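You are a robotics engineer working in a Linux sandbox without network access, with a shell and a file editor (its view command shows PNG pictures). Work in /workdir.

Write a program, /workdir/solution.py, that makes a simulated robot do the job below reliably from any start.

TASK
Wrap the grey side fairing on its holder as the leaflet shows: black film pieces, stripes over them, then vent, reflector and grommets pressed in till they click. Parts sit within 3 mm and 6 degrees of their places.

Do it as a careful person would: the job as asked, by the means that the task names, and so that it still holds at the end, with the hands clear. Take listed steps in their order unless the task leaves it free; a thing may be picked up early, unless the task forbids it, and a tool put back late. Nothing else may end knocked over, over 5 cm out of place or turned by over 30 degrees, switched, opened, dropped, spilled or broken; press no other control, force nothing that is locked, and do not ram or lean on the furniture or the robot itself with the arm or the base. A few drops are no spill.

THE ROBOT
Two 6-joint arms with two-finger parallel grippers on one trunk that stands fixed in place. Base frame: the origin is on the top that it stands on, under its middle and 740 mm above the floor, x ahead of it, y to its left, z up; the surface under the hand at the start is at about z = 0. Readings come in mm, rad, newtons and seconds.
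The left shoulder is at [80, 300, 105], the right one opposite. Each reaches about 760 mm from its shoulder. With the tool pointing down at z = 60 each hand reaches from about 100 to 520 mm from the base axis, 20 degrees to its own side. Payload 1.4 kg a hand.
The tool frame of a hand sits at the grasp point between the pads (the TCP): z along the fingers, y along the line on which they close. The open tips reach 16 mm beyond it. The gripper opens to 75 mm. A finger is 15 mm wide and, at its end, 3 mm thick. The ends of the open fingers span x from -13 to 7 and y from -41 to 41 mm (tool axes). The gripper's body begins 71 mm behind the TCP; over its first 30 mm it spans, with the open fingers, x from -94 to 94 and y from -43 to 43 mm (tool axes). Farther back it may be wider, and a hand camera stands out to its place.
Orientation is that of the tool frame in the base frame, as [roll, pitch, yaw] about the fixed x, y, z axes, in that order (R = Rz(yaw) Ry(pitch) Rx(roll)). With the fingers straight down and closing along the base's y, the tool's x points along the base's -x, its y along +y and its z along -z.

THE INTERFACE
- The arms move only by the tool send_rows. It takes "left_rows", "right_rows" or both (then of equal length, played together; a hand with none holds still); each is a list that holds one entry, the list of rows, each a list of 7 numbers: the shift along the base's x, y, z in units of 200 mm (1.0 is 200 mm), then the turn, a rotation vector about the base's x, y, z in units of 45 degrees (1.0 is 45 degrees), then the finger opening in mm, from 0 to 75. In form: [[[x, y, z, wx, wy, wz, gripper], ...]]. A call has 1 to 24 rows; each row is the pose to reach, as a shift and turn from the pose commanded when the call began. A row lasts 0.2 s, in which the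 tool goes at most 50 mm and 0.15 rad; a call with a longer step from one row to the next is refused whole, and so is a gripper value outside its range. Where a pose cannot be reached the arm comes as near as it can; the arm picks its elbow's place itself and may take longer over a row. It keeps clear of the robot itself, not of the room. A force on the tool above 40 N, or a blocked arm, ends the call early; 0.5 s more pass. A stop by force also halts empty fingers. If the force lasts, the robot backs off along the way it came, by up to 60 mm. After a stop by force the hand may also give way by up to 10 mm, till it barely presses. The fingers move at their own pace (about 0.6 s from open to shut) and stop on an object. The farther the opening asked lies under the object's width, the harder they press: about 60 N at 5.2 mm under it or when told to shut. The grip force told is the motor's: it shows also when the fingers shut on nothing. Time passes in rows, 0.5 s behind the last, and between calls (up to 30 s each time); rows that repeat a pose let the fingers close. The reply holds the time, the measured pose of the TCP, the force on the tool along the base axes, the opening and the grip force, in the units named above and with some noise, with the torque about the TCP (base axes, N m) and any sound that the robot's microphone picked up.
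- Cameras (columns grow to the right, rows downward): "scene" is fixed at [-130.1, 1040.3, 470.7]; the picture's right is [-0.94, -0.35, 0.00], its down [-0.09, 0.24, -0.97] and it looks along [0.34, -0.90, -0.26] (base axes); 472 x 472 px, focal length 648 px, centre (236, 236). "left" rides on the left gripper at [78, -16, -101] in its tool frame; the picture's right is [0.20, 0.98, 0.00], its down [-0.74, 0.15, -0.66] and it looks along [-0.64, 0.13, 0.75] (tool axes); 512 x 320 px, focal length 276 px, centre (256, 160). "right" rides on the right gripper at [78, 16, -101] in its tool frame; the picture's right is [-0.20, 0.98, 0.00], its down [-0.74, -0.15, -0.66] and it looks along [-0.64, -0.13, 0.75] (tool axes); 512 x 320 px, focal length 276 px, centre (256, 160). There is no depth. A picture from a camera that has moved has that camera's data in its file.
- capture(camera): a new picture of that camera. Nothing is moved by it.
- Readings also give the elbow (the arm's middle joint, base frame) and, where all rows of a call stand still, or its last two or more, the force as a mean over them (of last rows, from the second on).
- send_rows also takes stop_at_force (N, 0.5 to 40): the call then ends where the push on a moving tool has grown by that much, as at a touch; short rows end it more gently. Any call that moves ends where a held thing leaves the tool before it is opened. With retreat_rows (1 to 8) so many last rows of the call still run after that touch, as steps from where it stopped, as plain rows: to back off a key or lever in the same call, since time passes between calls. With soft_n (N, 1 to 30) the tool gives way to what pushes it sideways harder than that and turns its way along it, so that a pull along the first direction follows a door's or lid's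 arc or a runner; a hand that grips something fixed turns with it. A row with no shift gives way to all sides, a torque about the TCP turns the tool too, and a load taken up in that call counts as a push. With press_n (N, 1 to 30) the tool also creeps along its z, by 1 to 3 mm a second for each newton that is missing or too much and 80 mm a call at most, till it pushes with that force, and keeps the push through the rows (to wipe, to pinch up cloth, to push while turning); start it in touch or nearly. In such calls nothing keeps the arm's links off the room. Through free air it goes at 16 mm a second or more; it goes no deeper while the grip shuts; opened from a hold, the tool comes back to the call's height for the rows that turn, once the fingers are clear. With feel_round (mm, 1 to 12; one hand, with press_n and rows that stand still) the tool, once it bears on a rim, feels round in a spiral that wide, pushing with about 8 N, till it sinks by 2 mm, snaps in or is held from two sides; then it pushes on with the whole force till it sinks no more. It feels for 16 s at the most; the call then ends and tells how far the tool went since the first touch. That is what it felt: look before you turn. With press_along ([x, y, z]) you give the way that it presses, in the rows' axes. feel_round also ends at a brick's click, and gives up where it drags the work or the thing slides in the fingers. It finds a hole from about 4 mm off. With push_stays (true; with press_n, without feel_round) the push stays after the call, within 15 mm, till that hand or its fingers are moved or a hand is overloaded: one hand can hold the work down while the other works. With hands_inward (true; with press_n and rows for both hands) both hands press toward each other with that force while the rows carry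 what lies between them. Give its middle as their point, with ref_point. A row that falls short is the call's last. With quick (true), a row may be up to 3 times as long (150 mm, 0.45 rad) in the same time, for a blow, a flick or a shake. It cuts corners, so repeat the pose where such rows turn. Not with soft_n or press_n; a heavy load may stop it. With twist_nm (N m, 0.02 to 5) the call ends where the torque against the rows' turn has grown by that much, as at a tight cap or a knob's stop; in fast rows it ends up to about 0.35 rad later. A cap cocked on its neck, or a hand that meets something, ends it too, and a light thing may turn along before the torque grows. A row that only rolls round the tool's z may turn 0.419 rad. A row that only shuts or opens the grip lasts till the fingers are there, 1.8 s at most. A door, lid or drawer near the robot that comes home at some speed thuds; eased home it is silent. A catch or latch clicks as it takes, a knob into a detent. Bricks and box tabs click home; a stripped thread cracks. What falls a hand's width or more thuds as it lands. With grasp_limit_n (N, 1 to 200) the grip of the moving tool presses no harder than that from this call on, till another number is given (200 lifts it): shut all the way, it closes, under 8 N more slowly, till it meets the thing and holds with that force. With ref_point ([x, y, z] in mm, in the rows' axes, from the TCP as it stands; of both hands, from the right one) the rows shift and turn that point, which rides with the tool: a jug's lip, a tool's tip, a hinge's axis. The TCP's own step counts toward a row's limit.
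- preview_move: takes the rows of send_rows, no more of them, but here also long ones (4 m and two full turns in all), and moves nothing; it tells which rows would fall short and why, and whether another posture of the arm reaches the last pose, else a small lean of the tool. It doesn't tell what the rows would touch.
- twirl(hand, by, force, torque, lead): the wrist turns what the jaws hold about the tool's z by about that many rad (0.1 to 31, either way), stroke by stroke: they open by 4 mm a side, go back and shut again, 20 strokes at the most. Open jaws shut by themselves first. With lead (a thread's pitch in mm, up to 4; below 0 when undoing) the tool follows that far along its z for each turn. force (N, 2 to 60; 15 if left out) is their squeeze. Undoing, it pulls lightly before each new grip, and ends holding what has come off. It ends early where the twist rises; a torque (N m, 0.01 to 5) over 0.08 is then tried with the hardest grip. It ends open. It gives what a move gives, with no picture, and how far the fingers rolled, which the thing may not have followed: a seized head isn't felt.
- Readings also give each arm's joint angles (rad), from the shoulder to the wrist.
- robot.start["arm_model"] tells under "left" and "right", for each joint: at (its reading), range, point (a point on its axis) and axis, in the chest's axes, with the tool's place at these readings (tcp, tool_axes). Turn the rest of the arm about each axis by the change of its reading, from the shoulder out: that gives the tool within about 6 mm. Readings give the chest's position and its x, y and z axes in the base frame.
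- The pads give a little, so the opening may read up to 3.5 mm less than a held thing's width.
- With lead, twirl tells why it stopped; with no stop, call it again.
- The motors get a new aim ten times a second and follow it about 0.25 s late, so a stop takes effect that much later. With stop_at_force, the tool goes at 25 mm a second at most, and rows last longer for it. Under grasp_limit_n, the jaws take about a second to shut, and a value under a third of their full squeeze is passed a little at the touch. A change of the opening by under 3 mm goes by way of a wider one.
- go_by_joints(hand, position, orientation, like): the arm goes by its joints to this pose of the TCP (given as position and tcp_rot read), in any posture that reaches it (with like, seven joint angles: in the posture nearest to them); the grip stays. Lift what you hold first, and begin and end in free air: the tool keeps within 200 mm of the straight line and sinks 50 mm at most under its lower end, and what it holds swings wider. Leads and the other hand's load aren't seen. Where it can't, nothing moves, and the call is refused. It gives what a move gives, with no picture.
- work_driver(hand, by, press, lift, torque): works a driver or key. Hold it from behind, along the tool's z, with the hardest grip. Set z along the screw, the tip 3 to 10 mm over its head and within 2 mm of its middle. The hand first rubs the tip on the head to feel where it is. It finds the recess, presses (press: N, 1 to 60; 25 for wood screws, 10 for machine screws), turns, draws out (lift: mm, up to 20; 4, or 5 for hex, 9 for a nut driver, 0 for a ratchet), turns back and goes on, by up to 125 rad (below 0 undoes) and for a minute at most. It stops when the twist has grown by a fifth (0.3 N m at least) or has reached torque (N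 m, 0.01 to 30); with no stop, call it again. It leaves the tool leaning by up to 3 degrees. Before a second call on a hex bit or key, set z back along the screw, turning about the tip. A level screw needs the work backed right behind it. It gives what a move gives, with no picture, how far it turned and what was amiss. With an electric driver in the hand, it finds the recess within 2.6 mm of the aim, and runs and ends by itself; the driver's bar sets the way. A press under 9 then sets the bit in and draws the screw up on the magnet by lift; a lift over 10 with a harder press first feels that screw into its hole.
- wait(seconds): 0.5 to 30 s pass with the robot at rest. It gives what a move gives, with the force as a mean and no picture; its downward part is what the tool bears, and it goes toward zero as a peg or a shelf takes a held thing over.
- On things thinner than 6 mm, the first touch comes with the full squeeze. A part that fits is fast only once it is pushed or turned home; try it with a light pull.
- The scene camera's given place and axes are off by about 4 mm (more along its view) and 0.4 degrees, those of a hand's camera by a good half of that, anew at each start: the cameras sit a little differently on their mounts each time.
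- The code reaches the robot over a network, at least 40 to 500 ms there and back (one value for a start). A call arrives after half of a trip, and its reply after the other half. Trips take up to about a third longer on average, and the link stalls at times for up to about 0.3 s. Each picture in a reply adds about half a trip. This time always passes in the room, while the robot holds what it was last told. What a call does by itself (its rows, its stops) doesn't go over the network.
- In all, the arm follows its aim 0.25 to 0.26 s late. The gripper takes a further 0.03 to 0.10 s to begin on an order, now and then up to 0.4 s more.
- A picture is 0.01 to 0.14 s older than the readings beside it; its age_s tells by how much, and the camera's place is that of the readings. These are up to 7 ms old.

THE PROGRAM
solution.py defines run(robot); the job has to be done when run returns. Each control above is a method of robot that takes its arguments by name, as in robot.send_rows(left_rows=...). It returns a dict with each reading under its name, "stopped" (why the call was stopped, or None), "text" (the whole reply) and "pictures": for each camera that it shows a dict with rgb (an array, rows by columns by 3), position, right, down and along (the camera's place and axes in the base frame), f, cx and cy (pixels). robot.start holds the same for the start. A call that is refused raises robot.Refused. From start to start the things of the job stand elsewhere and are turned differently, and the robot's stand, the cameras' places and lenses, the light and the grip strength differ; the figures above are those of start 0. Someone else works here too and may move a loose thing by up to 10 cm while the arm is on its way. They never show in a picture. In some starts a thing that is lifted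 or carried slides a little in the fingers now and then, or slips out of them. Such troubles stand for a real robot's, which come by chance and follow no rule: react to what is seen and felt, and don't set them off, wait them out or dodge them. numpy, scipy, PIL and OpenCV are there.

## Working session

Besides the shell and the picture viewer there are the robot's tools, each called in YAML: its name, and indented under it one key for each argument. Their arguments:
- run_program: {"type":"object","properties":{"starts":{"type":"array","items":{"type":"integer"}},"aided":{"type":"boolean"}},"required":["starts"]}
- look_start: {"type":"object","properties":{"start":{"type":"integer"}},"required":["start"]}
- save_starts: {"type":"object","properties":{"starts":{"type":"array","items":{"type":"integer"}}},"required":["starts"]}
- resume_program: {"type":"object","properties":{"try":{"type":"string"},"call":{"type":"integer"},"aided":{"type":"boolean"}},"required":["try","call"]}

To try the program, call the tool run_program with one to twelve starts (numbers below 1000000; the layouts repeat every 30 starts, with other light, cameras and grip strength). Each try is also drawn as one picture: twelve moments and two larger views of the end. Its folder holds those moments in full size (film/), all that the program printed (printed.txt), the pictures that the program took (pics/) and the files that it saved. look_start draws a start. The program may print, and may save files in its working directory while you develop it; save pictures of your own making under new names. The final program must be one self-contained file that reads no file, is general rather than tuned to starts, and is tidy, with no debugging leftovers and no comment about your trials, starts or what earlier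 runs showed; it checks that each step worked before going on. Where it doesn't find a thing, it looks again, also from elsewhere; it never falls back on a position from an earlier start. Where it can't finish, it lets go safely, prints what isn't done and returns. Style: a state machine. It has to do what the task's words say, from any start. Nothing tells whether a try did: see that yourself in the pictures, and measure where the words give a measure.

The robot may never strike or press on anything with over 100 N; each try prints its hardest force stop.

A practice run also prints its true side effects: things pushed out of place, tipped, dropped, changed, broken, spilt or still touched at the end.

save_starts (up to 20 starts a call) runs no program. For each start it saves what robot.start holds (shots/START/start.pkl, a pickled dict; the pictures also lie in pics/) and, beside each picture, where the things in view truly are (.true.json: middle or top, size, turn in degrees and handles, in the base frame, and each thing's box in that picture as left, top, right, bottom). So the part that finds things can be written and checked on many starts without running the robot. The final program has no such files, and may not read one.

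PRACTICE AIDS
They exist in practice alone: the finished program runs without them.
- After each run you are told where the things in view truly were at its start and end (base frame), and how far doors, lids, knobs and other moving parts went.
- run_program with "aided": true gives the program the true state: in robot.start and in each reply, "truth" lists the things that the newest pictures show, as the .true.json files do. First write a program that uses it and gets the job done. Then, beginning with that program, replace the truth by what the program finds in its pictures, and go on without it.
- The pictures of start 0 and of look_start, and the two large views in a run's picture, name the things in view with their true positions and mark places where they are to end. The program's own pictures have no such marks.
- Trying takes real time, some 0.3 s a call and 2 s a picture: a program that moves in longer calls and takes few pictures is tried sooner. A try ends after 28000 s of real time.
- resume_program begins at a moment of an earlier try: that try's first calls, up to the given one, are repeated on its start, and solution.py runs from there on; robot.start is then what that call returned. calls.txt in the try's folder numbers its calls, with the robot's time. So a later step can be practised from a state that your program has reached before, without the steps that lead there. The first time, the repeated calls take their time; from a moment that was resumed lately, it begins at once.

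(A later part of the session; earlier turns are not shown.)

```bash
cd /workdir; cat src/i_part.py src/j_job.py hook.py x_mix.py lg.sh
```

```text
# ---------------------------------------------------------------------------- pressing parts in

# At the pick and at the hole, the hand first stops this far off and takes a picture.
STAND_OFF = 28
CLICK_FORCE = 24


class Search:
    """Looks over the bench, patch by patch, and keeps the blobs that may be parts."""

    def __init__(self, cell):
        self.cell, self.blobs = cell, []
        x, y = grid(np.arange(130, 620, 20), np.arange(-700, 440, 20))
        self.spots = np.c_[x, y, np.full(len(x), 21)]
        self.unseen, self.bare = np.ones(len(x), bool), np.zeros(len(x), bool)

    def arms_for(self, point):
        return sorted(self.cell.arms.values(), key=lambda arm: norm(shoulder(arm.hand) - point))

    def look(self, points, distance, toward, level=21):
        """A picture of the points, with everything blanked out that stands above that level; or None."""
        for arm in self.arms_for(points.mean(0)):
            self.cell.park(arm.other)
            view = arm.look_at(points, distance, toward)
            if view is not None:
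                view.cover([apply(block @ film.on_liner, film.outline)
                            for hand, block in self.cell.blocks.items() for film in self.cell.films_on(hand)], 7)
                return self.cell.bench.blank_out(view, level)
        return None

    def forget(self, point, reach):
        """Takes the bench round the point as not seen."""
        self.unseen |= norm(self.spots - point) < reach
        self.blobs = [blob for blob in self.blobs if norm(blob[0] - point) > reach]

    def scan(self, around, slant):
        """Looks at the best patch that is still unseen."""
        bench = self.cell.bench
        possible = (bench.distance(self.spots, VAGUE) > 0) & (apply(inv(self.cell.fairing), self.spots)[:, 0] < 450)
        self.unseen &= possible
        spots = self.spots[self.unseen]
        if not len(spots):
            return
        near = norm(spots[:, None] - spots) < 110
        best = np.argmax(np.sqrt(near.sum(1)) / (norm(spots - around) + 120))
        view = self.look(spots[near[best]], 290, vec((spots[best, 0] - 250) / 800, slant, -1))
        self.unseen &= norm(self.spots - spots[best]) > 35
        if view is None:
            return
        floor = self.spots - 15 * Z
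        sight = floor - view.eye
        seen = (view.shows(floor, 12) & ~bench.hides(floor, view.eye, VAGUE)
                & (norm(sight) < 440) & (unit(sight)[:, 2] < -0.6))
        self.unseen &= ~seen
        _, warm, _ = view.colours(view.project(floor[seen]))
        self.bare[seen] = (warm > 0.3) & (warm < 0.62)
        for blob in spot_parts(view):
            if norm(self.spots[possible] - blob[0]).min() < 25:
                twins = [b for b in self.blobs if norm(b[0] - blob[0]) < 18 and b[1] is blob[1]]
                self.blobs = [b for b in self.blobs if norm(b[0] - blob[0]) >= 18 or b[1] is not blob[1]]
                self.blobs.append(min(twins + [blob], key=lambda b: b[2]))

    def examine(self, part, point):
        """The pose of such a part near the point, from close-ups in two directions; or None."""
        box = point + corners(-np.ones(3), np.ones(3)) * (part.radius, part.radius, 0) * 0.8 + 8 * Z
        outward = unit((point - shoulder(self.arms_for(point)[0].hand)) * (1, 1, 0))
        views = [self.look(box, 160, 0.75 * apply(turn(Z, aside), outward) - Z) for aside in deg([-50, 50])]
        views = [view for view in views if view is not None]
        return recognise(views, part, point) if views else None

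    def find(self, part, around):
        """The pose of a loose part of this kind. The search spreads out from a point."""
        for slant in (0, 0.35, -0.35):
            while True:
                fussy = self.unseen.any()
                likely = [k for k, (_, kind, doubt, *_) in enumerate(self.blobs)
                          if (kind is part and doubt < 0.55) or (not fussy and kind.round == part.round)]
                if likely:
                    point = self.blobs.pop(min(likely, key=lambda k: self.blobs[k][2]))[0]
                    pose = self.examine(part, point)
                    if pose is not None:
                        self.blobs = [b for b in self.blobs if norm(b[0] - place(pose)) > part.radius]
                        return pose
                    if fussy:
                        self.unseen |= norm(self.spots - point) < 110
                        around = point
                elif fussy:
                    self.scan(around, slant)
                else:
                    break
            self.unseen[:] = True
        raise Trouble(f'no loose {part.name} is to be seen')

    def free_spots(self):
        """Places on the bench where a part can be put down."""
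        floor = self.spots * (1, 1, 0)
        taken = ~self.bare | (self.cell.bench.distance(self.spots - 15 * Z, VAGUE + ('bench',)) < 10)
        return floor[(norm(floor[:, None] - floor[taken]) > 30).all(1)]


class PartWork:
    """The states that take one part from the bench to its hole. Each returns the next state."""

    def __init__(self, cell, part):
        self.cell, self.part, self.name = cell, part, part.name
        self.pose = self.arm = self.grasp = self.goal = self.hole = None
        self.last_seen = None

    def begin(self):
        self.pose = self.cell.search.find(self.part, place(self.cell.fairing) if self.last_seen is None else self.last_seen)
        self.last_seen = apply(self.pose, self.part.middle)
        return self.approach

    # Planning.

    def grasps(self, upright):
        """Tool poses in the part's frame, with how each is turned about the peg and leans from it."""
        part = self.part
        headings = range(0, 360, 15 if part.round else 180 if upright else 90)
        heading, lean = grid(deg(headings), deg(range(-50, 51, 10) if upright else range(-140, 141, 10)))
        height = np.where(part.round | (abs(np.sin(heading)) < 0.5), part.grip_at, 1)
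        return shift(height[:, None] * Z) @ turn(Z, heading) @ turn(Y, lean + np.pi) @ shift(2.8 * Z), heading, lean

    def opening(self, grasp):
        return min(np.ptp(self.part.points @ grasp[:3, 1]) + (15 if self.part.round else 9), WIDE)

    def cost_of(self, arm, tools, opening, way_off):
        """What speaks against these tool poses, and against the way to them; inf if they are not possible."""
        downward = np.arccos(np.clip(-tools[:, 2, 2], -1, 1))
        costs = np.where(downward < deg(66), (downward / deg(30)) ** 2 + np.maximum(tools[:, 2, 0], 0), np.inf)
        for poses in (tools, way_off):
            fine = np.isfinite(costs)
            costs[fine] += arm.strain(poses[fine], opening, ('clutter',))
        return costs

    def picks(self, arm, upright):
        """The best few grasps for each lean: their costs, poses, headings and leans."""
        grasps, heading, lean = self.grasps(upright)
        tools = self.pose @ grasps
        costs = 8 * tools[:, 2, 1] ** 2
        openings = np.round([self.opening(grasp) for grasp in grasps], -1)
        for opening in np.unique(openings):
            same = openings == opening
            costs[same] += self.cost_of(arm, tools[same], self.opening(grasps[same][0]),
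                                        tools[same] @ shift(-STAND_OFF * Z))
        best = [k for value in np.unique(lean)
                for k in np.argsort(np.where(lean == value, costs, np.inf))[:1 if self.part.round else 4]
                if np.isfinite(costs[k]) and lean[k] == value]
        return [(costs[k], grasps[k], heading[k], lean[k]) for k in best]

    def ways_in(self, arm, pick):
        """The best way to bring the part, held so, to each of its free holes."""
        cost, grasp, heading, lean = pick
        spins = turn(Z, deg(np.arange(0, 360 if self.part.round else 1, 15)))
        for hole, at in self.part.places.items():
            if hole not in self.cell.done:
                goals = self.cell.fairing @ shift(at) @ spins
                tools = goals @ shift(2 * Z) @ grasp
                inward = unit((place(self.cell.fairing) - place(tools)) * (1, 1, 0))
                costs = (self.cost_of(arm, tools, self.opening(grasp) - 6, shift((STAND_OFF + 5) * Z) @ tools)
                         + 0.4 * (tools[:, :3, 0] * inward).sum(1))
                yield cost + costs.min(), arm, grasp, goals[costs.argmin()], hole

    def ways_down(self, arm, pick, spots):
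        """The best way to put the part, held so, down on one of the spots as upright as can be."""
        cost, grasp, heading, lean = pick
        tilt = lean - np.clip(lean, -deg(50), deg(50))
        attitudes = turn(Z, deg(np.arange(0, 360, 30))) @ turn(Y, -tilt) @ turn(Z, -heading)
        height = 1 - apply(attitudes[0], self.part.points)[:, 2].min()
        goals = (shift(spots + height * Z)[:, None] @ attitudes).reshape(-1, 4, 4)
        costs = self.cost_of(arm, goals @ grasp, self.opening(grasp), shift(STAND_OFF * Z) @ goals @ grasp)
        costs += norm(place(goals) - place(self.pose)) / 300
        return cost + costs.min() + 20 * abs(tilt), arm, grasp, goals[costs.argmin()], None

    def plan(self):
        """Chooses arm, grasp and hole. A part that lies, or that must change hands, is put down first."""
        upright = self.pose[2, 2] > np.cos(deg(12))
        picks = [(arm, pick) for arm in self.cell.arms.values() for pick in self.picks(arm, upright)]
        ways = [way for arm, pick in picks if upright for way in self.ways_in(arm, pick)]
        if not any(np.isfinite(way[0]) for way in ways):
            spots = self.cell.search.free_spots()
            wanted = vec(220, 0, 0) if upright else place(self.pose)
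            spots = spots[np.argsort(norm(spots - wanted))[:24:2]]
            ways = [self.ways_down(arm, pick, spots) for arm, pick in picks if len(spots)]
        ways = [way for way in ways if np.isfinite(way[0])]
        if not ways:
            raise Trouble(f'neither arm can take the {self.name} where it lies')
        _, self.arm, self.grasp, self.goal, self.hole = min(ways, key=lambda way: way[0])

    # Taking the part.

    def approach(self):
        """Brings the open fingers over the part, and makes sure where it is."""
        self.plan()
        arm = self.arm
        self.cell.park(arm.other)
        tool = self.pose @ self.grasp @ shift(-STAND_OFF * Z)
        arm.travel(shift(18 * Z) @ tool, self.opening(self.grasp))
        for _ in range(3):
            arm.glide(tool, pace=12, rest=3)
            fit = fit_part(arm.snap(), self.part, self.pose, (4, 4, 2.5, 0.02, 0.02, 0.01 if self.part.round else 0.06))
            if fit is None:
                self.cell.search.forget(self.last_seen, 120)
                raise Trouble(f'the {self.name} is no longer where it was')
            self.pose = fit.pose
            tool = self.pose @ self.grasp @ shift(-STAND_OFF * Z)
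            if norm(place(tool) - place(arm.tool)) < 5:
                break
        return self.take

    def in_hand(self, view):
        """Sees how the part sits in the fingers; tells whether it was found."""
        guess = view.tool @ inv(self.grasp)
        fit = fit_part(view, self.part, guess, (2, 2, 1.5, 0.04, 0.04, 0.01 if self.part.round else 0.05), (8, 5, 3, 2))
        if fit:
            self.grasp = inv(fit.pose) @ view.tool
        return bool(fit)

    def holds(self):
        return self.arm.opening > 8

    def take(self):
        arm, tool = self.arm, self.pose @ self.grasp
        arm.glide(tool @ shift(-16 * Z), tool, pace=6, rest=2)
        arm.settle(tool, 1.2)
        self.grasp = inv(self.pose) @ arm.tool
        arm.set_grip(SHUT, grasp_limit_n=30)
        self.grasp[:3, 3] -= self.grasp[:3, 1] * (self.grasp[:3, 1] @ (place(self.grasp) - self.part.grip_at * Z))
        arm.glide(shift(14 * Z) @ tool, shift(14 * Z) @ tool @ shift(-20 * Z), pace=8, rest=3)
        if not self.holds():
            raise Trouble(f'the {self.name} was not taken')
        self.in_hand(arm.snap())
        return self.set_down if self.hole is None else self.insert

    def carry(self, goal):
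        """Brings the part to a pose over the goal."""
        arm = self.arm
        arm.load = np.c_[apply(inv(self.grasp), corners(self.part.low, self.part.high)), np.zeros(8)]
        try:
            arm.travel(shift((STAND_OFF + 5) * Z) @ goal @ self.grasp, pace=25, rest=3)
        finally:
            arm.load = np.zeros((0, 4))
        if not self.holds():
            raise Trouble(f'the {self.name} has slipped out of the fingers')

    def let_go(self, opening):
        arm = self.arm
        arm.set_grip(opening, grasp_limit_n=200)
        arm.glide(arm.tool @ shift(-14 * Z), shift(14 * Z) @ arm.tool @ shift(-14 * Z), pace=8)

    def set_down(self):
        self.carry(self.goal)
        self.last_seen = apply(self.goal, self.part.middle)
        self.arm.glide(shift(-3 * Z) @ self.goal @ self.grasp, pace=5, rest=2, in_air=False)
        self.let_go(self.opening(self.grasp))
        self.cell.search.blobs.insert(0, (self.last_seen, self.part, -1))
        return self.begin

    # Putting it in.

    def insert(self):
        """Sets the peg into its hole."""
        arm, cell, part = self.arm, self.cell, self.part
        self.carry(self.goal)
        self.last_seen = place(self.goal)
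        view = arm.snap()
        self.in_hand(view)
        view.cover([apply(view.tool @ inv(self.grasp), part.points)], 3)
        fit = Fit([view], lambda v, pose: fairing_edges(v, pose, cell.done), cell.fairing,
                  (2, 2, 1.5, 0.003, 0.003, 0.006), (7, 5, 3, 2))
        if fit.found >= 20 and fit.share > 0.5:
            self.goal = fit.pose @ inv(cell.fairing) @ self.goal
        over = shift((part.depth + 3) * Z) @ self.goal @ self.grasp
        arm.glide(over, pace=6, rest=2)
        arm.settle(over, 0.8)
        arm.push(-Z, 10, feel_round=4)
        arm.push(-Z, CLICK_FORCE)
        arm.relax()
        self.let_go(self.opening(self.grasp) - 6)
        return self.press

    def press(self):
        """Presses on the part with the shut fingertips until it clicks."""
        arm = self.arm
        tools = arm.fingertips_on(apply(self.goal, self.part.high * Z)[None], Z)
        if tools is None:
            raise Trouble(f'the {self.name} cannot be pressed')
        arm.travel(shift(16 * Z) @ tools[0], SHUT)
        arm.glide(shift(5 * Z) @ tools[0], pace=6, rest=2)
        arm.push(-Z, CLICK_FORCE)
        arm.relax()
        arm.glide(shift(25 * Z) @ tools[0], pace=10, rest=2)
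        self.cell.done[self.hole] = inv(self.cell.fairing) @ self.goal
        return None


# ----------------------------------------------------------------------------------- the job

class Job:
    """The state machine. A state is a method that returns the next state."""

    def __init__(self, robot):
        self.cell = Cell(robot)
        self.queue = ([FilmWork(self.cell, film) for film in FILMS]
                      + [PartWork(self.cell, part) for part in PARTS for _ in part.places])
        self.state = self.survey

    def survey(self):
        self.cell.survey()
        return self.next_piece

    def next_piece(self):
        self.work = self.queue.pop(0) if self.queue else None
        return self.finish if self.work is None else self.work.begin

    def finish(self):
        for arm in self.cell.arms.values():
            self.cell.park(arm)
        self.queue = None

    def step(self):
        self.state = self.state() or self.next_piece

    def run(self):
        while self.queue is not None:
            self.step()


def run(robot):
    Job(robot).run()
# ---- dev hook (not in the final program)
import pickle as _pk, sys as _sys, time as _time, traceback as _tb, types as _ty, io as _io
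np.set_printoptions(precision=2,suppress=True,linewidth=200)
_REC=[]; _LOG=open('log.txt','w',buffering=1); _N=[0]; _CK={}
def log(*a): print(f'[{_N[0]}]',*a,file=_LOG)
class _Robot:
    def __init__(s,r): s.r=r; s.start=r.start; s.Refused=r.Refused; _REC.append(('start',{},r.start))
    def __getattr__(s,name):
        def call(**k):
            o=getattr(s.r,name)(**k); _REC.append((name,k,o)); _N[0]+=1
            if name!='capture':
                extra=[l for l in o['text'].split('\n') if l and not l.startswith(('stops so far','t:','left_','right_','chest','left joints','right joints'))]
                if extra and name!='preview_move': log('  !',name,[a for a in k if 'rows' in a],' | '.join(extra)[:300])
            return o
        return call
class _P(_pk.Pickler):
    def persistent_id(s,o):
        if isinstance(o,_Robot): return 'robot'
        if isinstance(o,Film): return ('film',FILMS.index(o))
        if isinstance(o,type) and globals().get(o.__name__) is o and o is not Rotation: return ('class',o.__name__)
        if isinstance(o,Part): return ('part',PARTS.index(o))
def _dump(o): b=_io.BytesIO(); _P(b).dump(o); return b.getvalue()
def _load(b,robot):
    class U(_pk.Unpickler):
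        def persistent_load(s,p): return robot if p=='robot' else FILMS[p[1]] if p[0]=='film' else PARTS[p[1]] if p[0]=='part' else globals()[p[1]]
    return U(_io.BytesIO(b)).load()
def dev(main):
    def run(robot):
        t=_time.process_time()
        try: main(_Robot(robot))
        except Exception: log(_tb.format_exc()); print('DEV CRASH')
        finally: log('cpu',_time.process_time()-t); _pk.dump(_REC,open('rec.pkl','wb')); _pk.dump(_CK,open('ck.pkl','wb'))
    return run
def watch(owner,name,say):
    f=getattr(owner,name) if not isinstance(owner,dict) else owner[name]
    def g(*a,**k):
        r=f(*a,**k); say(r,*a,**k); return r
    g.__name__=name
    if isinstance(owner,dict): owner[name]=g
    else: setattr(owner,name,g)
def _st(T): return step_of(T)*[1,1,1,57.3,57.3,57.3]
_fit0=Fit.__init__
def _fit(s,views,e,pose,spread,reaches):
    _fit0(s,views,e,pose,spread,reaches); log('   fit',_sys._getframe(1).f_code.co_name,f'{s.found}/{s.seen}',_st(inv(pose)@s.pose))
Fit.__init__=_fit
def make_job(robot):
    if not RESUME: return Job(robot)
    ck=_pk.load(open(f'/workdir/runs/{RESUME[0]}/ck.pkl','rb')); _N[0]=RESUME[1]
    return _load(ck[RESUME[1]],robot)
def drive(job,stop=lambda name,piece: False):
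    _JOB[:]=[job]
    while job.queue is not None:
        name,piece=job.state.__name__,getattr(job.state.__self__,'name','')
        _CK[_N[0]]=_dump(job); log('STATE',name,piece,'t',job.cell.arms['left'].reply['t'])
        if stop(name,piece): break
        job.step()
watch(FilmWork,'plan',lambda r,s: log('plan',s.name,'edge',s.edge,'pitch',np.degrees([np.arccos(abs(g[2,1])) for g in s.grasps]).round(),'axis',s.grasps[0][:3,2],'x',s.grasps[0][:3,0]))
watch(FilmWork,'measure',lambda r,s,v,f: log('measure',r,_st(inv(s.film.target)@s.lying)[[0,1,5]],'misfit %.2f'%s.misfit(),'holder',apply(inv(s.cell.fairing@s.film.target@shift(s.film.hold(s.edge))),place(s.holder.tool)),'lag',s.holder.lag()@(s.cell.fairing@s.film.target)[:3,:3]))
watch(FilmWork,'dab',lambda r,s,a,tools: log('dab',a.hand,len(tools),'off',(place(a.tool)-place(tools[-1]))@(s.cell.fairing@s.lying)[:3,:3],'lean %.0f'%np.degrees(np.arccos(-tools[0][:3,2]@(s.cell.fairing@s.lying)[:3,2])),'force',a.force))
watch(Arm,'lag',lambda r,s: log('lag',s.hand,r) if _sys._getframe(2).f_code.co_name=='peel' else None)
def variant():
    import os,re
    log('cwd',os.getcwd()); m=re.search(r'start(\d+)',os.getcwd())
    if m and not RESUME: return int(m.group(1))//30
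    for k in range(100):
        try: os.mkdir(f'/workdir/cnt/{k}'); return k
        except FileExistsError: pass
def half_survey(c,hand):
    for arm in c.arms.values():
        up = shift(75 * Z) @ arm.tool; outward = unit(np.cross(Z, place(up) - shoulder(arm.hand)))
        arm.glide(frame(place(up), up[:3, 0], apply(turn(outward, deg(-20)), -Z)))
    arm=c.arms[hand]; c.park(arm.other); c.calibrate(arm); c.find_block(arm); del c.bench.solids['unknown']
watch(Search,'examine',lambda r,s,part,p: log('examine',part.name,p.round(),None if r is None else (place(r).round(1),'tilt %.0f'%np.degrees(np.arccos(min(1,r[2,2]))))))
watch(Search,'scan',lambda r,s,a,b: log('scan unseen',s.unseen.sum(),[(x[1].name[0],*x[0][:2].round().astype(int).tolist(),round(float(x[2]),1)) for x in s.blobs]))
watch(PartWork,'plan',lambda r,s: log('plan',s.name,s.arm.hand,s.hole,'pick z',(s.pose@s.grasp)[:3,2],'x',(s.pose@s.grasp)[:3,0],'place z',(s.goal@s.grasp)[:3,2],'x',(s.goal@s.grasp)[:3,0],place(s.goal).round()))
watch(PartWork,'in_hand',lambda r,s,v: log('in_hand',r,'tips',place(s.grasp),'z',s.grasp[:3,2],'opening',s.arm.opening))
_JOB=[]
def _pushlog(r,s,d,f,*a,**k):
    w=_JOB[0].work; log('push',f,k,'force',s.force,'tips-goal',apply(inv(w.goal),place(s.tool))-place(w.grasp),'op',s.opening,'t',s.reply['t'])
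watch(Arm,'push',_pushlog)
@dev
def run(robot):
    job=make_job(robot); v=variant()
    if v%2==0: job.queue=job.queue[6:]
    if v==3:
        al=FilmWork.align
        def align(s):
            r=al(s); return s.lift if s.landings<5 else r
        FilmWork.align=align
    drive(job,lambda n,p: (v==3 and n=='tack') or job.cell.arms['left'].reply['t']>400)
#!/bin/bash
# lg.sh RUN from-call [pattern to drop]
awk -v a=${2:-0} '/^\[[0-9]+\]/{n=substr($1,2)+0} n>=a' runs/$1/log.txt | grep -v -E "${3:- fit }|^  File|^    |STATE (next|begin)|^$|cpu" | cut -c1-${W:-170}
```

run_program:
  starts: [0,5,7,14,30,35,37,90]

```text
start 0: the program ran to its end; ended at 316 s after 156 calls; force stops 0; side effects: wp grommet1 is still touched; picture: runs/032_start0/film.png
truly, at the start (base frame, mm): long black film piece middle [366.0, -440.0, 70.0], turned -175.0 degrees; teal vinyl stripe middle [350.0, -600.0, 70.0], turned -175.0 degrees; tapered black film piece middle [260.0, 109.0, 70.0], turned -12.0 degrees; red vinyl stripe middle [256.0, 271.0, 70.0], turned -12.0 degrees; pointed black film piece middle [242.0, 194.0, 70.0], turned -12.0 degrees; short black film piece middle [321.0, -525.0, 70.0], turned -175.0 degrees; black vent grille middle [477.0, -164.0, 10.0], turned -94.0 degrees; rubber grommet middle [488.0, -302.0, 9.0], turned -144.0 degrees; rubber grommet middle [378.0, -189.0, 9.0], turned 175.0 degrees; liner block middle [305.0, 174.0, 35.0], turned -102.0 degrees; orange felt squeegee middle [95.0, -416.0, 5.0], turned -88.0 degrees; liner block middle [399.0, -511.0, 35.0], turned -85.0 degrees; stepped side panel middle [344.0, -670.0, 64.0], turned -90.0 degrees; stepped side panel middle [344.0, -715.0, 64.0], turned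 -90.0 degrees; slotted rack middle [335.0, -715.0, 9.0], turned -90.0 degrees; teal header sign middle [335.0, -760.0, 40.0], turned 0.0 degrees
truly, at the end (base frame, mm): long black film piece middle [366.0, -440.0, 70.0], turned -175.0 degrees; teal vinyl stripe middle [350.0, -600.0, 70.0], turned -175.0 degrees; tapered black film piece middle [260.0, 109.0, 70.0], turned -12.0 degrees; red vinyl stripe middle [256.0, 271.0, 70.0], turned -12.0 degrees; pointed black film piece middle [242.0, 194.0, 70.0], turned -12.0 degrees; short black film piece middle [321.0, -525.0, 70.0], turned -175.0 degrees; rubber grommet middle [488.0, -302.0, 9.0], turned -144.0 degrees; rubber grommet middle [333.0, -381.0, 206.0], turned 174.0 degrees; rubber grommet middle [383.0, 36.0, 8.0], turned 156.0 degrees; liner block middle [305.0, 174.0, 35.0], turned -102.0 degrees; fittings board middle [425.0, -180.0, 8.0], turned -90.0 degrees; liner block middle [399.0, -511.0, 35.0], turned -85.0 degrees; grey side fairing middle [266.0, -195.0, 31.0], turned -88.0 degrees; side fairing leaflet middle [619.0, -180.0, 133.0], turned -90.0 degrees; orange felt squeegee middle [95.0, -416.0, 5.0], turned -88.0 degrees; stepped side panel middle [344.0, -670.0, 64.0], turned -90.0 degrees
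DEV CRASH

start 5: the program ran to its end; ended at 333 s after 166 calls; force stops 1, the hardest at 40 N; side effects: none; picture: runs/032_start5/film.png
truly, at the start (base frame, mm): long black film piece middle [414.0, -321.0, 70.0], turned 179.0 degrees; teal vinyl stripe middle [378.0, -477.0, 70.0], turned 179.0 degrees; tapered black film piece middle [398.0, 191.0, 70.0], turned 11.0 degrees; red vinyl stripe middle [330.0, 342.0, 70.0], turned 11.0 degrees; pointed black film piece middle [344.0, 268.0, 70.0], turned 11.0 degrees; short black film piece middle [359.0, -400.0, 70.0], turned 179.0 degrees; black vent grille middle [475.0, 15.0, 19.0], turned -90.0 degrees; orange reflector middle [421.0, 109.0, 10.0], turned -58.0 degrees; rubber grommet middle [540.0, 35.0, 9.0], turned 143.0 degrees; rubber grommet middle [427.0, 19.0, 9.0], turned 96.0 degrees; rubber grommet middle [390.0, -252.0, 9.0], turned 103.0 degrees; liner block middle [413.0, 273.0, 35.0], turned -79.0 degrees; liner block middle [437.0, -394.0, 35.0], turned -91.0 degrees; orange felt squeegee middle [212.0, -309.0, 5.0], turned -84.0 degrees; grey side fairing middle [318.0, -91.0, 27.0], turned -90.0 degrees; fittings board middle [475.0, -80.0, 8.0], turned -90.0 degrees
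truly, at the end (base frame, mm): long black film piece middle [414.0, -321.0, 70.0], turned 179.0 degrees; teal vinyl stripe middle [378.0, -477.0, 70.0], turned 179.0 degrees; tapered black film piece middle [398.0, 191.0, 70.0], turned 11.0 degrees; red vinyl stripe middle [330.0, 342.0, 70.0], turned 11.0 degrees; pointed black film piece middle [344.0, 268.0, 70.0], turned 11.0 degrees; short black film piece middle [359.0, -400.0, 70.0], turned 179.0 degrees; black vent grille middle [390.0, -75.0, 22.0], turned -84.0 degrees; orange reflector middle [328.0, -394.0, 9.0], turned 160.0 degrees; rubber grommet middle [540.0, 35.0, 9.0], turned 143.0 degrees; rubber grommet middle [315.0, -345.0, 9.0], turned -161.0 degrees; liner block middle [437.0, -394.0, 35.0], turned -91.0 degrees; grey side fairing middle [314.0, -88.0, 32.0], turned -91.0 degrees; fittings board middle [476.0, -80.0, 8.0], turned -90.0 degrees; liner block middle [413.0, 273.0, 35.0], turned -79.0 degrees; stepped side panel middle [394.0, -570.0, 64.0], turned -90.0 degrees; side fairing leaflet middle [669.0, -80.0, 133.0], turned -90.0 degrees
DEV CRASH

start 7: the program ran to its end; ended at 402 s after 188 calls; force stops 3, the hardest at 40 N; side effects: none; picture: runs/032_start7/film.png
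truly, at the start (base frame, mm): long black film piece middle [424.0, -469.0, 70.0], turned -178.0 degrees; teal vinyl stripe middle [399.0, -628.0, 70.0], turned -178.0 degrees; tapered black film piece middle [409.0, 34.0, 70.0], turned -8.0 degrees; red vinyl stripe middle [395.0, 196.0, 70.0], turned -8.0 degrees; pointed black film piece middle [385.0, 118.0, 70.0], turned -8.0 degrees; short black film piece middle [374.0, -552.0, 70.0], turned -178.0 degrees; black vent grille middle [204.0, -28.0, 10.0], turned -113.0 degrees; orange reflector middle [541.0, -348.0, 10.0], turned 128.0 degrees; rubber grommet middle [324.0, -55.0, 9.0], turned -87.0 degrees; rubber grommet middle [236.0, -619.0, 9.0], turned -32.0 degrees; rubber grommet middle [535.0, -220.0, 9.0], turned 40.0 degrees; orange felt squeegee middle [146.0, -462.0, 5.0], turned -124.0 degrees; liner block middle [450.0, 102.0, 35.0], turned -98.0 degrees; cross screwdriver middle [300.0, 478.0, 15.0], turned 0.0 degrees; liner block middle [452.0, -542.0, 35.0], turned -88.0 degrees; stepped side panel middle [394.0, -720.0, 64.0], turned -90.0 degrees
truly, at the end (base frame, mm): long black film piece middle [424.0, -469.0, 70.0], turned -178.0 degrees; teal vinyl stripe middle [399.0, -628.0, 70.0], turned -178.0 degrees; tapered black film piece middle [409.0, 34.0, 70.0], turned -8.0 degrees; red vinyl stripe middle [395.0, 196.0, 70.0], turned -8.0 degrees; pointed black film piece middle [385.0, 118.0, 70.0], turned -8.0 degrees; short black film piece middle [374.0, -552.0, 70.0], turned -178.0 degrees; black vent grille middle [453.0, -194.0, 27.0], turned -79.0 degrees; orange reflector middle [255.0, -273.0, 25.0], turned 74.0 degrees; rubber grommet middle [242.0, -198.0, 20.0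], turned 169.0 degrees; rubber grommet middle [324.0, -367.0, 21.0], turned -131.0 degrees; grey side fairing middle [344.0, -238.0, 32.0], turned -90.0 degrees; fittings board middle [475.0, -230.0, 8.0], turned -90.0 degrees; orange felt squeegee middle [146.0, -462.0, 5.0], turned -124.0 degrees; liner block middle [450.0, 102.0, 35.0], turned -98.0 degrees; liner block middle [452.0, -542.0, 35.0], turned -88.0 degrees; side fairing leaflet middle [669.0, -230.0, 133.0], turned -90.0 degrees

start 14: the program ran to its end; ended at 117 s after 56 calls; force stops 0; side effects: none; picture: runs/032_start14/film.png
truly, at the start (base frame, mm): long black film piece middle [402.0, -257.0, 70.0], turned 178.0 degrees; teal vinyl stripe middle [365.0, -412.0, 70.0], turned 178.0 degrees; tapered black film piece middle [380.0, 236.0, 70.0], turned -13.0 degrees; red vinyl stripe middle [380.0, 398.0, 70.0], turned -13.0 degrees; pointed black film piece middle [365.0, 321.0, 70.0], turned -13.0 degrees; short black film piece middle [346.0, -336.0, 70.0], turned 178.0 degrees; orange reflector middle [538.0, 114.0, 10.0], turned 80.0 degrees; rubber grommet middle [537.0, -161.0, 9.0], turned 155.0 degrees; rubber grommet middle [403.0, 137.0, 9.0], turned 83.0 degrees; rubber grommet middle [538.0, -113.0, 9.0], turned 156.0 degrees; liner block middle [426.0, 301.0, 35.0], turned -103.0 degrees; liner block middle [424.0, -330.0, 35.0], turned -92.0 degrees; orange felt squeegee middle [259.0, -367.0, 5.0], turned -77.0 degrees; stepped side panel middle [394.0, -520.0, 64.0], turned -90.0 degrees; stepped side panel middle [394.0, -565.0, 64.0], turned -90.0 degrees; grey side fairing middle [318.0, -41.0, 27.0], turned -90.0 degrees
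truly, at the end (base frame, mm): long black film piece middle [402.0, -257.0, 70.0], turned 178.0 degrees; teal vinyl stripe middle [365.0, -412.0, 70.0], turned 178.0 degrees; tapered black film piece middle [380.0, 236.0, 70.0], turned -13.0 degrees; red vinyl stripe middle [380.0, 398.0, 70.0], turned -13.0 degrees; pointed black film piece middle [365.0, 321.0, 70.0], turned -13.0 degrees; short black film piece middle [346.0, -336.0, 70.0], turned 178.0 degrees; black vent grille middle [525.0, -13.0, 10.0], turned 93.0 degrees; orange reflector middle [538.0, 114.0, 10.0], turned 80.0 degrees; rubber grommet middle [403.0, 137.0, 9.0], turned 83.0 degrees; fittings board middle [475.0, -30.0, 8.0], turned -90.0 degrees; side fairing leaflet middle [672.0, 34.0, 133.0], turned -90.0 degrees; grey side fairing middle [318.0, -41.0, 27.0], turned -90.0 degrees; liner block middle [426.0, 301.0, 35.0], turned -103.0 degrees; liner block middle [424.0, -330.0, 35.0], turned -92.0 degrees; orange felt squeegee middle [259.0, -367.0, 5.0], turned -77.0 degrees
DEV CRASH

start 30: the program ran to its end; ended at 220 s after 91 calls; force stops 0; side effects: none; picture: runs/032_start30/film.png
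truly, at the start (base frame, mm): long black film piece middle [366.0, -440.0, 70.0], turned -175.0 degrees; teal vinyl stripe middle [350.0, -600.0, 70.0], turned -175.0 degrees; tapered black film piece middle [260.0, 109.0, 70.0], turned -12.0 degrees; pointed black film piece middle [242.0, 194.0, 70.0], turned -12.0 degrees; short black film piece middle [321.0, -525.0, 70.0], turned -175.0 degrees; black vent grille middle [477.0, -164.0, 10.0], turned -94.0 degrees; orange reflector middle [436.0, -359.0, 10.0], turned -151.0 degrees; rubber grommet middle [488.0, -302.0, 9.0], turned -144.0 degrees; rubber grommet middle [378.0, -189.0, 9.0], turned 175.0 degrees; rubber grommet middle [444.0, 72.0, 9.0], turned 175.0 degrees; liner block middle [305.0, 174.0, 35.0], turned -102.0 degrees; orange felt squeegee middle [95.0, -416.0, 5.0], turned -88.0 degrees; liner block middle [399.0, -511.0, 35.0], turned -85.0 degrees; stepped side panel middle [344.0, -670.0, 64.0], turned -90.0 degrees; stepped side panel middle [344.0, -715.0, 64.0], turned -90.0 degrees; slotted rack middle [335.0, -715.0, 9.0], turned -90.0 degrees
truly, at the end (base frame, mm): long black film piece middle [231.0, -179.0, 35.0], turned -91.0 degrees; teal vinyl stripe middle [350.0, -598.0, 70.0], turned -176.0 degrees; red vinyl stripe middle [256.0, 271.0, 70.0], turned -12.0 degrees; pointed black film piece middle [242.0, 194.0, 70.0], turned -12.0 degrees; short black film piece middle [322.0, -523.0, 70.0], turned -176.0 degrees; black vent grille middle [477.0, -164.0, 10.0], turned -94.0 degrees; orange reflector middle [436.0, -359.0, 10.0], turned -151.0 degrees; rubber grommet middle [488.0, -302.0, 9.0], turned -144.0 degrees; rubber grommet middle [378.0, -189.0, 9.0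], turned 175.0 degrees; rubber grommet middle [444.0, 72.0, 9.0], turned 175.0 degrees; grey side fairing middle [268.0, -192.0, 27.0], turned -90.0 degrees; fittings board middle [425.0, -180.0, 8.0], turned -90.0 degrees; orange felt squeegee middle [95.0, -416.0, 5.0], turned -88.0 degrees; liner block middle [401.0, -510.0, 35.0], turned -86.0 degrees; stepped side panel middle [344.0, -670.0, 64.0], turned -90.0 degrees; side fairing leaflet middle [619.0, -180.0, 133.0], turned -90.0 degrees
DEV CRASH

start 35: the program ran to its end; ended at 136 s after 61 calls; force stops 0; side effects: none; picture: runs/032_start35/film.png
truly, at the start (base frame, mm): long black film piece middle [414.0, -321.0, 70.0], turned 179.0 degrees; teal vinyl stripe middle [378.0, -477.0, 70.0], turned 179.0 degrees; tapered black film piece middle [398.0, 191.0, 70.0], turned 11.0 degrees; red vinyl stripe middle [330.0, 342.0, 70.0], turned 11.0 degrees; pointed black film piece middle [344.0, 268.0, 70.0], turned 11.0 degrees; short black film piece middle [359.0, -400.0, 70.0], turned 179.0 degrees; black vent grille middle [475.0, 15.0, 19.0], turned -90.0 degrees; orange reflector middle [421.0, 109.0, 10.0], turned -58.0 degrees; rubber grommet middle [540.0, 35.0, 9.0], turned 143.0 degrees; rubber grommet middle [427.0, 19.0, 9.0], turned 96.0 degrees; rubber grommet middle [390.0, -252.0, 9.0], turned 103.0 degrees; liner block middle [413.0, 273.0, 35.0], turned -79.0 degrees; liner block middle [437.0, -394.0, 35.0], turned -91.0 degrees; orange felt squeegee middle [212.0, -309.0, 5.0], turned -84.0 degrees; grey side fairing middle [318.0, -91.0, 27.0], turned -90.0 degrees; fittings board middle [475.0, -80.0, 8.0], turned -90.0 degrees
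truly, at the end (base frame, mm): long black film piece middle [414.0, -321.0, 70.0], turned 178.0 degrees; teal vinyl stripe middle [378.0, -477.0, 70.0], turned 178.0 degrees; tapered black film piece middle [398.0, 191.0, 70.0], turned 11.0 degrees; red vinyl stripe middle [330.0, 342.0, 70.0], turned 11.0 degrees; pointed black film piece middle [344.0, 268.0, 70.0], turned 11.0 degrees; short black film piece middle [359.0, -400.0, 70.0], turned 178.0 degrees; black vent grille middle [475.0, 15.0, 19.0], turned -90.0 degrees; orange reflector middle [421.0, 109.0, 10.0], turned -58.0 degrees; rubber grommet middle [540.0, 35.0, 9.0], turned 143.0 degrees; rubber grommet middle [427.0, 19.0, 9.0], turned 96.0 degrees; rubber grommet middle [390.0, -252.0, 9.0], turned 103.0 degrees; orange felt squeegee middle [212.0, -309.0, 5.0], turned -84.0 degrees; liner block middle [437.0, -394.0, 35.0], turned -92.0 degrees; liner block middle [413.0, 273.0, 35.0], turned -79.0 degrees; grey side fairing middle [318.0, -91.0, 27.0], turned -90.0 degrees; stepped side panel middle [394.0, -570.0, 64.0], turned -90.0 degrees
DEV CRASH

start 37: the program ran to its end; ended at 101 s after 58 calls; force stops 0; side effects: none; picture: runs/032_start37/film.png
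truly, at the start (base frame, mm): long black film piece middle [424.0, -469.0, 70.0], turned -178.0 degrees; teal vinyl stripe middle [399.0, -628.0, 70.0], turned -178.0 degrees; tapered black film piece middle [409.0, 34.0, 70.0], turned -8.0 degrees; red vinyl stripe middle [395.0, 196.0, 70.0], turned -8.0 degrees; pointed black film piece middle [385.0, 118.0, 70.0], turned -8.0 degrees; short black film piece middle [374.0, -552.0, 70.0], turned -178.0 degrees; rubber grommet middle [324.0, -55.0, 9.0], turned -87.0 degrees; rubber grommet middle [236.0, -619.0, 9.0], turned -32.0 degrees; rubber grommet middle [535.0, -220.0, 9.0], turned 40.0 degrees; orange felt squeegee middle [146.0, -462.0, 5.0], turned -124.0 degrees; liner block middle [450.0, 102.0, 35.0], turned -98.0 degrees; cross screwdriver middle [300.0, 478.0, 15.0], turned 0.0 degrees; liner block middle [452.0, -542.0, 35.0], turned -88.0 degrees; stepped side panel middle [394.0, -720.0, 64.0], turned -90.0 degrees; slotted rack middle [385.0, -765.0, 9.0], turned -90.0 degrees; smoked windscreen middle [405.0, 605.0, 28.0], turned -90.0 degrees
truly, at the end (base frame, mm): long black film piece middle [427.0, -468.0, 70.0], turned -178.0 degrees; teal vinyl stripe middle [399.0, -627.0, 70.0], turned -178.0 degrees; tapered black film piece middle [409.0, 34.0, 70.0], turned -8.0 degrees; red vinyl stripe middle [395.0, 196.0, 70.0], turned -8.0 degrees; pointed black film piece middle [385.0, 118.0, 70.0], turned -8.0 degrees; short black film piece middle [375.0, -551.0, 70.0], turned -178.0 degrees; black vent grille middle [204.0, -28.0, 10.0], turned -113.0 degrees; orange reflector middle [541.0, -348.0, 10.0], turned 128.0 degrees; rubber grommet middle [324.0, -55.0, 9.0], turned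 -87.0 degrees; rubber grommet middle [236.0, -619.0, 9.0], turned -32.0 degrees; rubber grommet middle [535.0, -220.0, 9.0], turned 40.0 degrees; liner block middle [454.0, -541.0, 35.0], turned -88.0 degrees; orange felt squeegee middle [146.0, -462.0, 5.0], turned -124.0 degrees; cross screwdriver middle [300.0, 478.0, 15.0], turned 0.0 degrees; grey side fairing middle [318.0, -241.0, 27.0], turned -90.0 degrees; stepped side panel middle [394.0, -720.0, 64.0], turned -90.0 degrees
DEV CRASH

start 90: the program ran to its end; ended at 215 s after 104 calls; force stops 0; side effects: wp front is still touched; picture: runs/032_start90/film.png
truly, at the start (base frame, mm): long black film piece middle [366.0, -440.0, 70.0], turned -175.0 degrees; teal vinyl stripe middle [350.0, -600.0, 70.0], turned -175.0 degrees; tapered black film piece middle [260.0, 109.0, 70.0], turned -12.0 degrees; red vinyl stripe middle [256.0, 271.0, 70.0], turned -12.0 degrees; pointed black film piece middle [242.0, 194.0, 70.0], turned -12.0 degrees; short black film piece middle [321.0, -525.0, 70.0], turned -175.0 degrees; black vent grille middle [477.0, -164.0, 10.0], turned -94.0 degrees; orange reflector middle [436.0, -359.0, 10.0], turned -151.0 degrees; rubber grommet middle [488.0, -302.0, 9.0], turned -144.0 degrees; rubber grommet middle [378.0, -189.0, 9.0], turned 175.0 degrees; rubber grommet middle [444.0, 72.0, 9.0], turned 175.0 degrees; liner block middle [305.0, 174.0, 35.0], turned -102.0 degrees; orange felt squeegee middle [95.0, -416.0, 5.0], turned -88.0 degrees; liner block middle [399.0, -511.0, 35.0], turned -85.0 degrees; stepped side panel middle [344.0, -670.0, 64.0], turned -90.0 degrees; stepped side panel middle [344.0, -715.0, 64.0], turned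 -90.0 degrees
truly, at the end (base frame, mm): long black film piece middle [235.0, -153.0, 47.0], turned -90.0 degrees; teal vinyl stripe middle [350.0, -598.0, 70.0], turned -175.0 degrees; tapered black film piece middle [260.0, 109.0, 70.0], turned -12.0 degrees; red vinyl stripe middle [256.0, 271.0, 70.0], turned -12.0 degrees; pointed black film piece middle [242.0, 194.0, 70.0], turned -12.0 degrees; short black film piece middle [322.0, -523.0, 70.0], turned -175.0 degrees; black vent grille middle [477.0, -164.0, 10.0], turned -94.0 degrees; orange reflector middle [436.0, -359.0, 10.0], turned -151.0 degrees; rubber grommet middle [488.0, -302.0, 9.0], turned -144.0 degrees; rubber grommet middle [378.0, -189.0, 9.0], turned 175.0 degrees; rubber grommet middle [444.0, 72.0, 9.0], turned 175.0 degrees; grey side fairing middle [269.0, -179.0, 34.0], turned -90.0 degrees; fittings board middle [425.0, -180.0, 8.0], turned -90.0 degrees; orange felt squeegee middle [95.0, -416.0, 5.0], turned -88.0 degrees; liner block middle [305.0, 174.0, 35.0], turned -102.0 degrees; liner block middle [400.0, -510.0, 35.0], turned -85.0 degrees
DEV CRASH
```

```bash
cd /workdir; for s in 30 35 37 90; do echo "=== $s"; W=220 ./lg.sh 032_start$s 40; done
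```

```text
=== 30
[52] STATE approach long film t 93.5
[52] plan long film edge 1 pitch [30. 40. 40. 40. 45. 55. 35.] axis [ 0.81  0.34 -0.47] x [-0.3   0.94  0.17]
[54] STATE peel long film t 99.1
[58] lag right [ 3.84 -2.1   0.9 ]
[61] STATE lay long film t 113.4
[62] STATE land long film t 118.1
[64] STATE align long film t 124.5
[66] measure True [18.17 -4.   -0.2 ] misfit 18.71 holder [16.49  1.55 12.57] lag [-2.41 -1.76 -1.64]
[68] measure True [ 1.   -0.12 -0.52] misfit 1.37 holder [-0.94  6.54 12.87] lag [-2.19 -0.52 -1.94]
[68] STATE tack long film t 131.0
[71] dab left 4 off [ 2.61 -2.4   0.06] lean 15 force [-2.1  1.2  6.1]
[74] STATE smooth long film t 144.7
[90] Traceback (most recent call last):
Refused: row 5 steps farther than a row can; nothing moved
=== 35
[51] STATE approach long film t 115.3
[51] plan long film edge 1 pitch [35. 40. 40. 40. 40. 40. 35.] axis [ 0.82  0.   -0.57] x [0. 1. 0.]
[53] STATE peel long film t 120.0
[58] lag right [12.02 -1.93 15.86]
[61] Traceback (most recent call last):
<run_path>.Trouble: the long film does not come off its liner
=== 37
[49] STATE approach long film t 83.9
[49] plan long film edge 1 pitch [35. 40. 40. 40. 40. 40. 35.] axis [ 0.82  0.   -0.57] x [0. 1. 0.]
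[51] STATE peel long film t 88.3
[55] lag right [12.08 -3.2  11.93]
[58] Traceback (most recent call last):
<run_path>.Trouble: the long film does not come off its liner
=== 90
[50] STATE approach long film t 84.0
[50] plan long film edge 1 pitch [30. 40. 40. 40. 40. 50. 35.] axis [ 0.81  0.34 -0.47] x [-0.3   0.94  0.17]
[52] STATE peel long film t 89.4
[58] lag right [ 0.2  -0.59 -0.49]
[61] STATE lay long film t 105.8
[62] STATE land long film t 110.5
[64] STATE align long film t 116.6
[66] measure True [17.51 -2.44 -0.61] misfit 17.94 holder [16.36 -1.45 11.58] lag [-2.23  1.34 -0.99]
[68] measure True [ 2.07 -2.24 -0.61] misfit 3.76 holder [ 0.22 -1.02 11.31] lag [-2.7   1.8  -0.96]
[68] STATE lift long film t 122.9
[70] STATE land long film t 132.2
[72] STATE align long film t 138.5
[74] measure True [18.58  1.41  0.2 ] misfit 18.72 holder [15.59  2.25 14.17] lag [-5.83 -0.06 -3.28]
[76] measure True [ 3.95 -1.53 -0.84] misfit 4.90 holder [ 0.67  0.25 11.96] lag [-4.69  2.07 -1.53]
[76] STATE lift long film t 144.7
[78] STATE land long film t 153.9
[80] STATE align long film t 160.0
[82] measure True [11.84  1.63 -0.52] misfit 12.21 holder [ 7.96  2.01 14.65] lag [-3.73 -0.9  -3.87]
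[84] measure True [-7.98 -0.35 -0.18] misfit 8.07 holder [-1.33 -0.35 14.4 ] lag [-3.68  0.83 -3.29]
[84] STATE lift long film t 165.9
[86] STATE land long film t 175.1
[88] STATE align long film t 181.4
[90] measure True [4.21 0.37 0.12] misfit 4.27 holder [ 8.51 -0.36 13.78] lag [-3.17 -1.4  -2.34]
[92] measure True [-5.11  0.13 -0.58] misfit 5.37 holder [ 5.57 -0.18 12.27] lag [-2.51  0.78 -2.12]
[92] STATE lift long film t 187.3
[94] STATE land long film t 196.5
[96] STATE align long film t 202.7
[98] measure False [13.  0.  0.] misfit 13.00 holder [18.   -3.8  19.05] lag [-4.89 -0.21 -8.33]
[100] measure False [13.  0.  0.] misfit 13.00 holder [17.9  -3.91 19.02] lag [-4.92 -0.19 -8.26]
[102] measure False [13.  0.  0.] misfit 13.00 holder [17.89 -4.01 18.96] lag [-4.81 -0.19 -8.03]
[104] measure False [13.  0.  0.] misfit 13.00 holder [17.89 -4.01 18.96] lag [-4.81 -0.19 -8.03]
[104] Traceback (most recent call last):
<run_path>.Trouble: the long film is not to be seen on the fairing
```

```bash
cd /workdir; for s in 0 14; do echo "=== $s"; W=220 ./lg.sh 032_start$s 40; done
```

```text
=== 0
[54] scan unseen 754 [('g', 379, -187, 0.2), ('v', 477, -160, 0.1)]
[58] examine vent [ 477. -160.   11.] (array([ 484.7, -163.1,   11.3]), 'tilt 0')
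[58] STATE approach vent t 109.9
[58] plan vent right vent pick z [ 0.01  0.18 -0.98] x [0.06 0.98 0.18] place z [-0.    0.17 -0.98] x [-0.    0.98  0.17] [ 273. -165.   42.]
[62] STATE take vent t 121.7
[66] in_hand True tips [-1.04  1.2   4.29] z [-0.19 -0.08 -0.98] opening 22.9
[66] STATE insert vent t 127.6
[68] in_hand True tips [-1.07  0.77  4.18] z [-0.23 -0.08 -0.97] opening 22.9
[72]   ! send_rows ['right_rows'] the right tool went since the first touch: [0.3, -0.2, -0.3]
[72] push 10 {'feel_round': 4} force [-1.9 -0.2 10.9] tips-goal [-0.98  1.71  0.15] op 22.9 t 153.0
[73] push 24 {} force [-2.7 -4.6 19.8] tips-goal [-2.25  1.3  -0.73] op 22.9 t 154.7
[76] STATE press vent t 158.7
[79] push 24 {} force [ 0.2 -2.8 16.7] tips-goal [7.14 6.16 0.06] op 22.8 t 164.1
[84] scan unseen 723 [('g', 379, -187, 0.2)]
[87] scan unseen 623 [('g', 379, -187, 0.2), ('g', 444, 76, 0.4)]
[89] scan unseen 600 [('g', 444, 76, 0.4), ('g', 379, -187, 0.2), ('v', 431, -82, 1.1)]
[91] scan unseen 497 [('g', 444, 76, 0.4), ('g', 379, -187, 0.2), ('v', 431, -82, 1.1), ('r', 433, -355, 0.0)]
[95] examine reflector [ 433. -355.   11.] (array([ 439.9, -359.6,   11.9]), 'tilt 1')
[95] STATE approach reflector t 194.9
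[95] plan reflector right reflector pick z [ 0.02 -0.01 -1.  ] x [-0.49 -0.87 -0.  ] place z [-0.  0. -1.] x [ 0. -1. -0.] [ 273. -214.   42.]
[98] STATE take reflector t 198.9
[104] in_hand True tips [-0.51 -0.35  1.29] z [-0.02 -0.03 -1.  ] opening 22.6
[104] STATE insert reflector t 207.4
[106] in_hand True tips [-0.1  -0.01 -0.06] z [-0.02 -0.07 -1.  ] opening 22.6
[109]   ! send_rows ['right_rows'] the right tool went since the first touch: [0.3, 0.1, 0.0]
[109] push 10 {'feel_round': 4} force [-0.4  1.3  8.8] tips-goal [0.5  0.37 0.13] op 22.6 t 232.0
[110] push 24 {} force [-2.2  2.7 22.8] tips-goal [ 0.53  0.24 -0.67] op 22.6 t 233.8
[113] STATE press reflector t 237.3
[116] push 24 {} force [-1.   2.4 15.2] tips-goal [ 0.51  0.72 -0.19] op 22.5 t 241.5
[122] examine grommet [ 379. -187.   11.] (array([ 382.3, -187.5,   12.3]), 'tilt 0')
[122] STATE approach grommet t 253.2
[122] plan grommet right grommet 2 pick z [ 0.    0.01 -1.  ] x [-1.  0. -0.] place z [-0.  0. -1.] x [ 0. -1. -0.] [ 281. -309.   24.]
[125] STATE take grommet t 259.4
[130] in_hand True tips [-1.51 -0.04  2.61] z [ 0.02  0.   -1.  ] opening 17.8
[130] STATE insert grommet t 266.5
[132] in_hand True tips [-1.99  0.08  3.19] z [ 0.03  0.01 -1.  ] opening 17.8
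[135]   ! send_rows ['right_rows'] the right tool went since the first touch: [-0.6, -1.8, -3.5] | stopped in row 6 (right hand): it sank and bears again, or is held from two sides; the commanded pose is now the measured
[135] push 10 {'feel_round': 4} force [0.2 0.4 3. ] tips-goal [-3.12  0.22  1.92] op 17.8 t 277.1
[136] push 24 {} force [-2.5  3.6 22.7] tips-goal [-3.84 -0.2  -2.68] op 17.8 t 278.9
[139] STATE press grommet t 283.6
[142] push 24 {} force [-1.2  2.3 19.5] tips-goal [1.48 0.4  7.98] op 16.3 t 287.6
[149] examine grommet [444.  76.  11.] None
[151] scan unseen 417 [('v', 431, -82, 1.1), ('g', 382, 44, 0.2)]
[156] examine grommet [382.  44.  11.] (array([384.4,  43.4,   3.7]), 'tilt 68')
[156] STATE approach grommet t 316.2
[156] Traceback (most recent call last):
<run_path>.Trouble: neither arm can take the grommet where it lies
=== 14
[52] scan unseen 686 [('v', 508, -13, 0.5), ('g', 461, 52, 1.0)]
[56] examine vent [508. -13.  11.] (array([510.4, -11.7,   4.9]), 'tilt 3')
[56] STATE approach vent t 117.0
[56] Traceback (most recent call last):
<run_path>.Trouble: neither arm can take the vent where it lies
```

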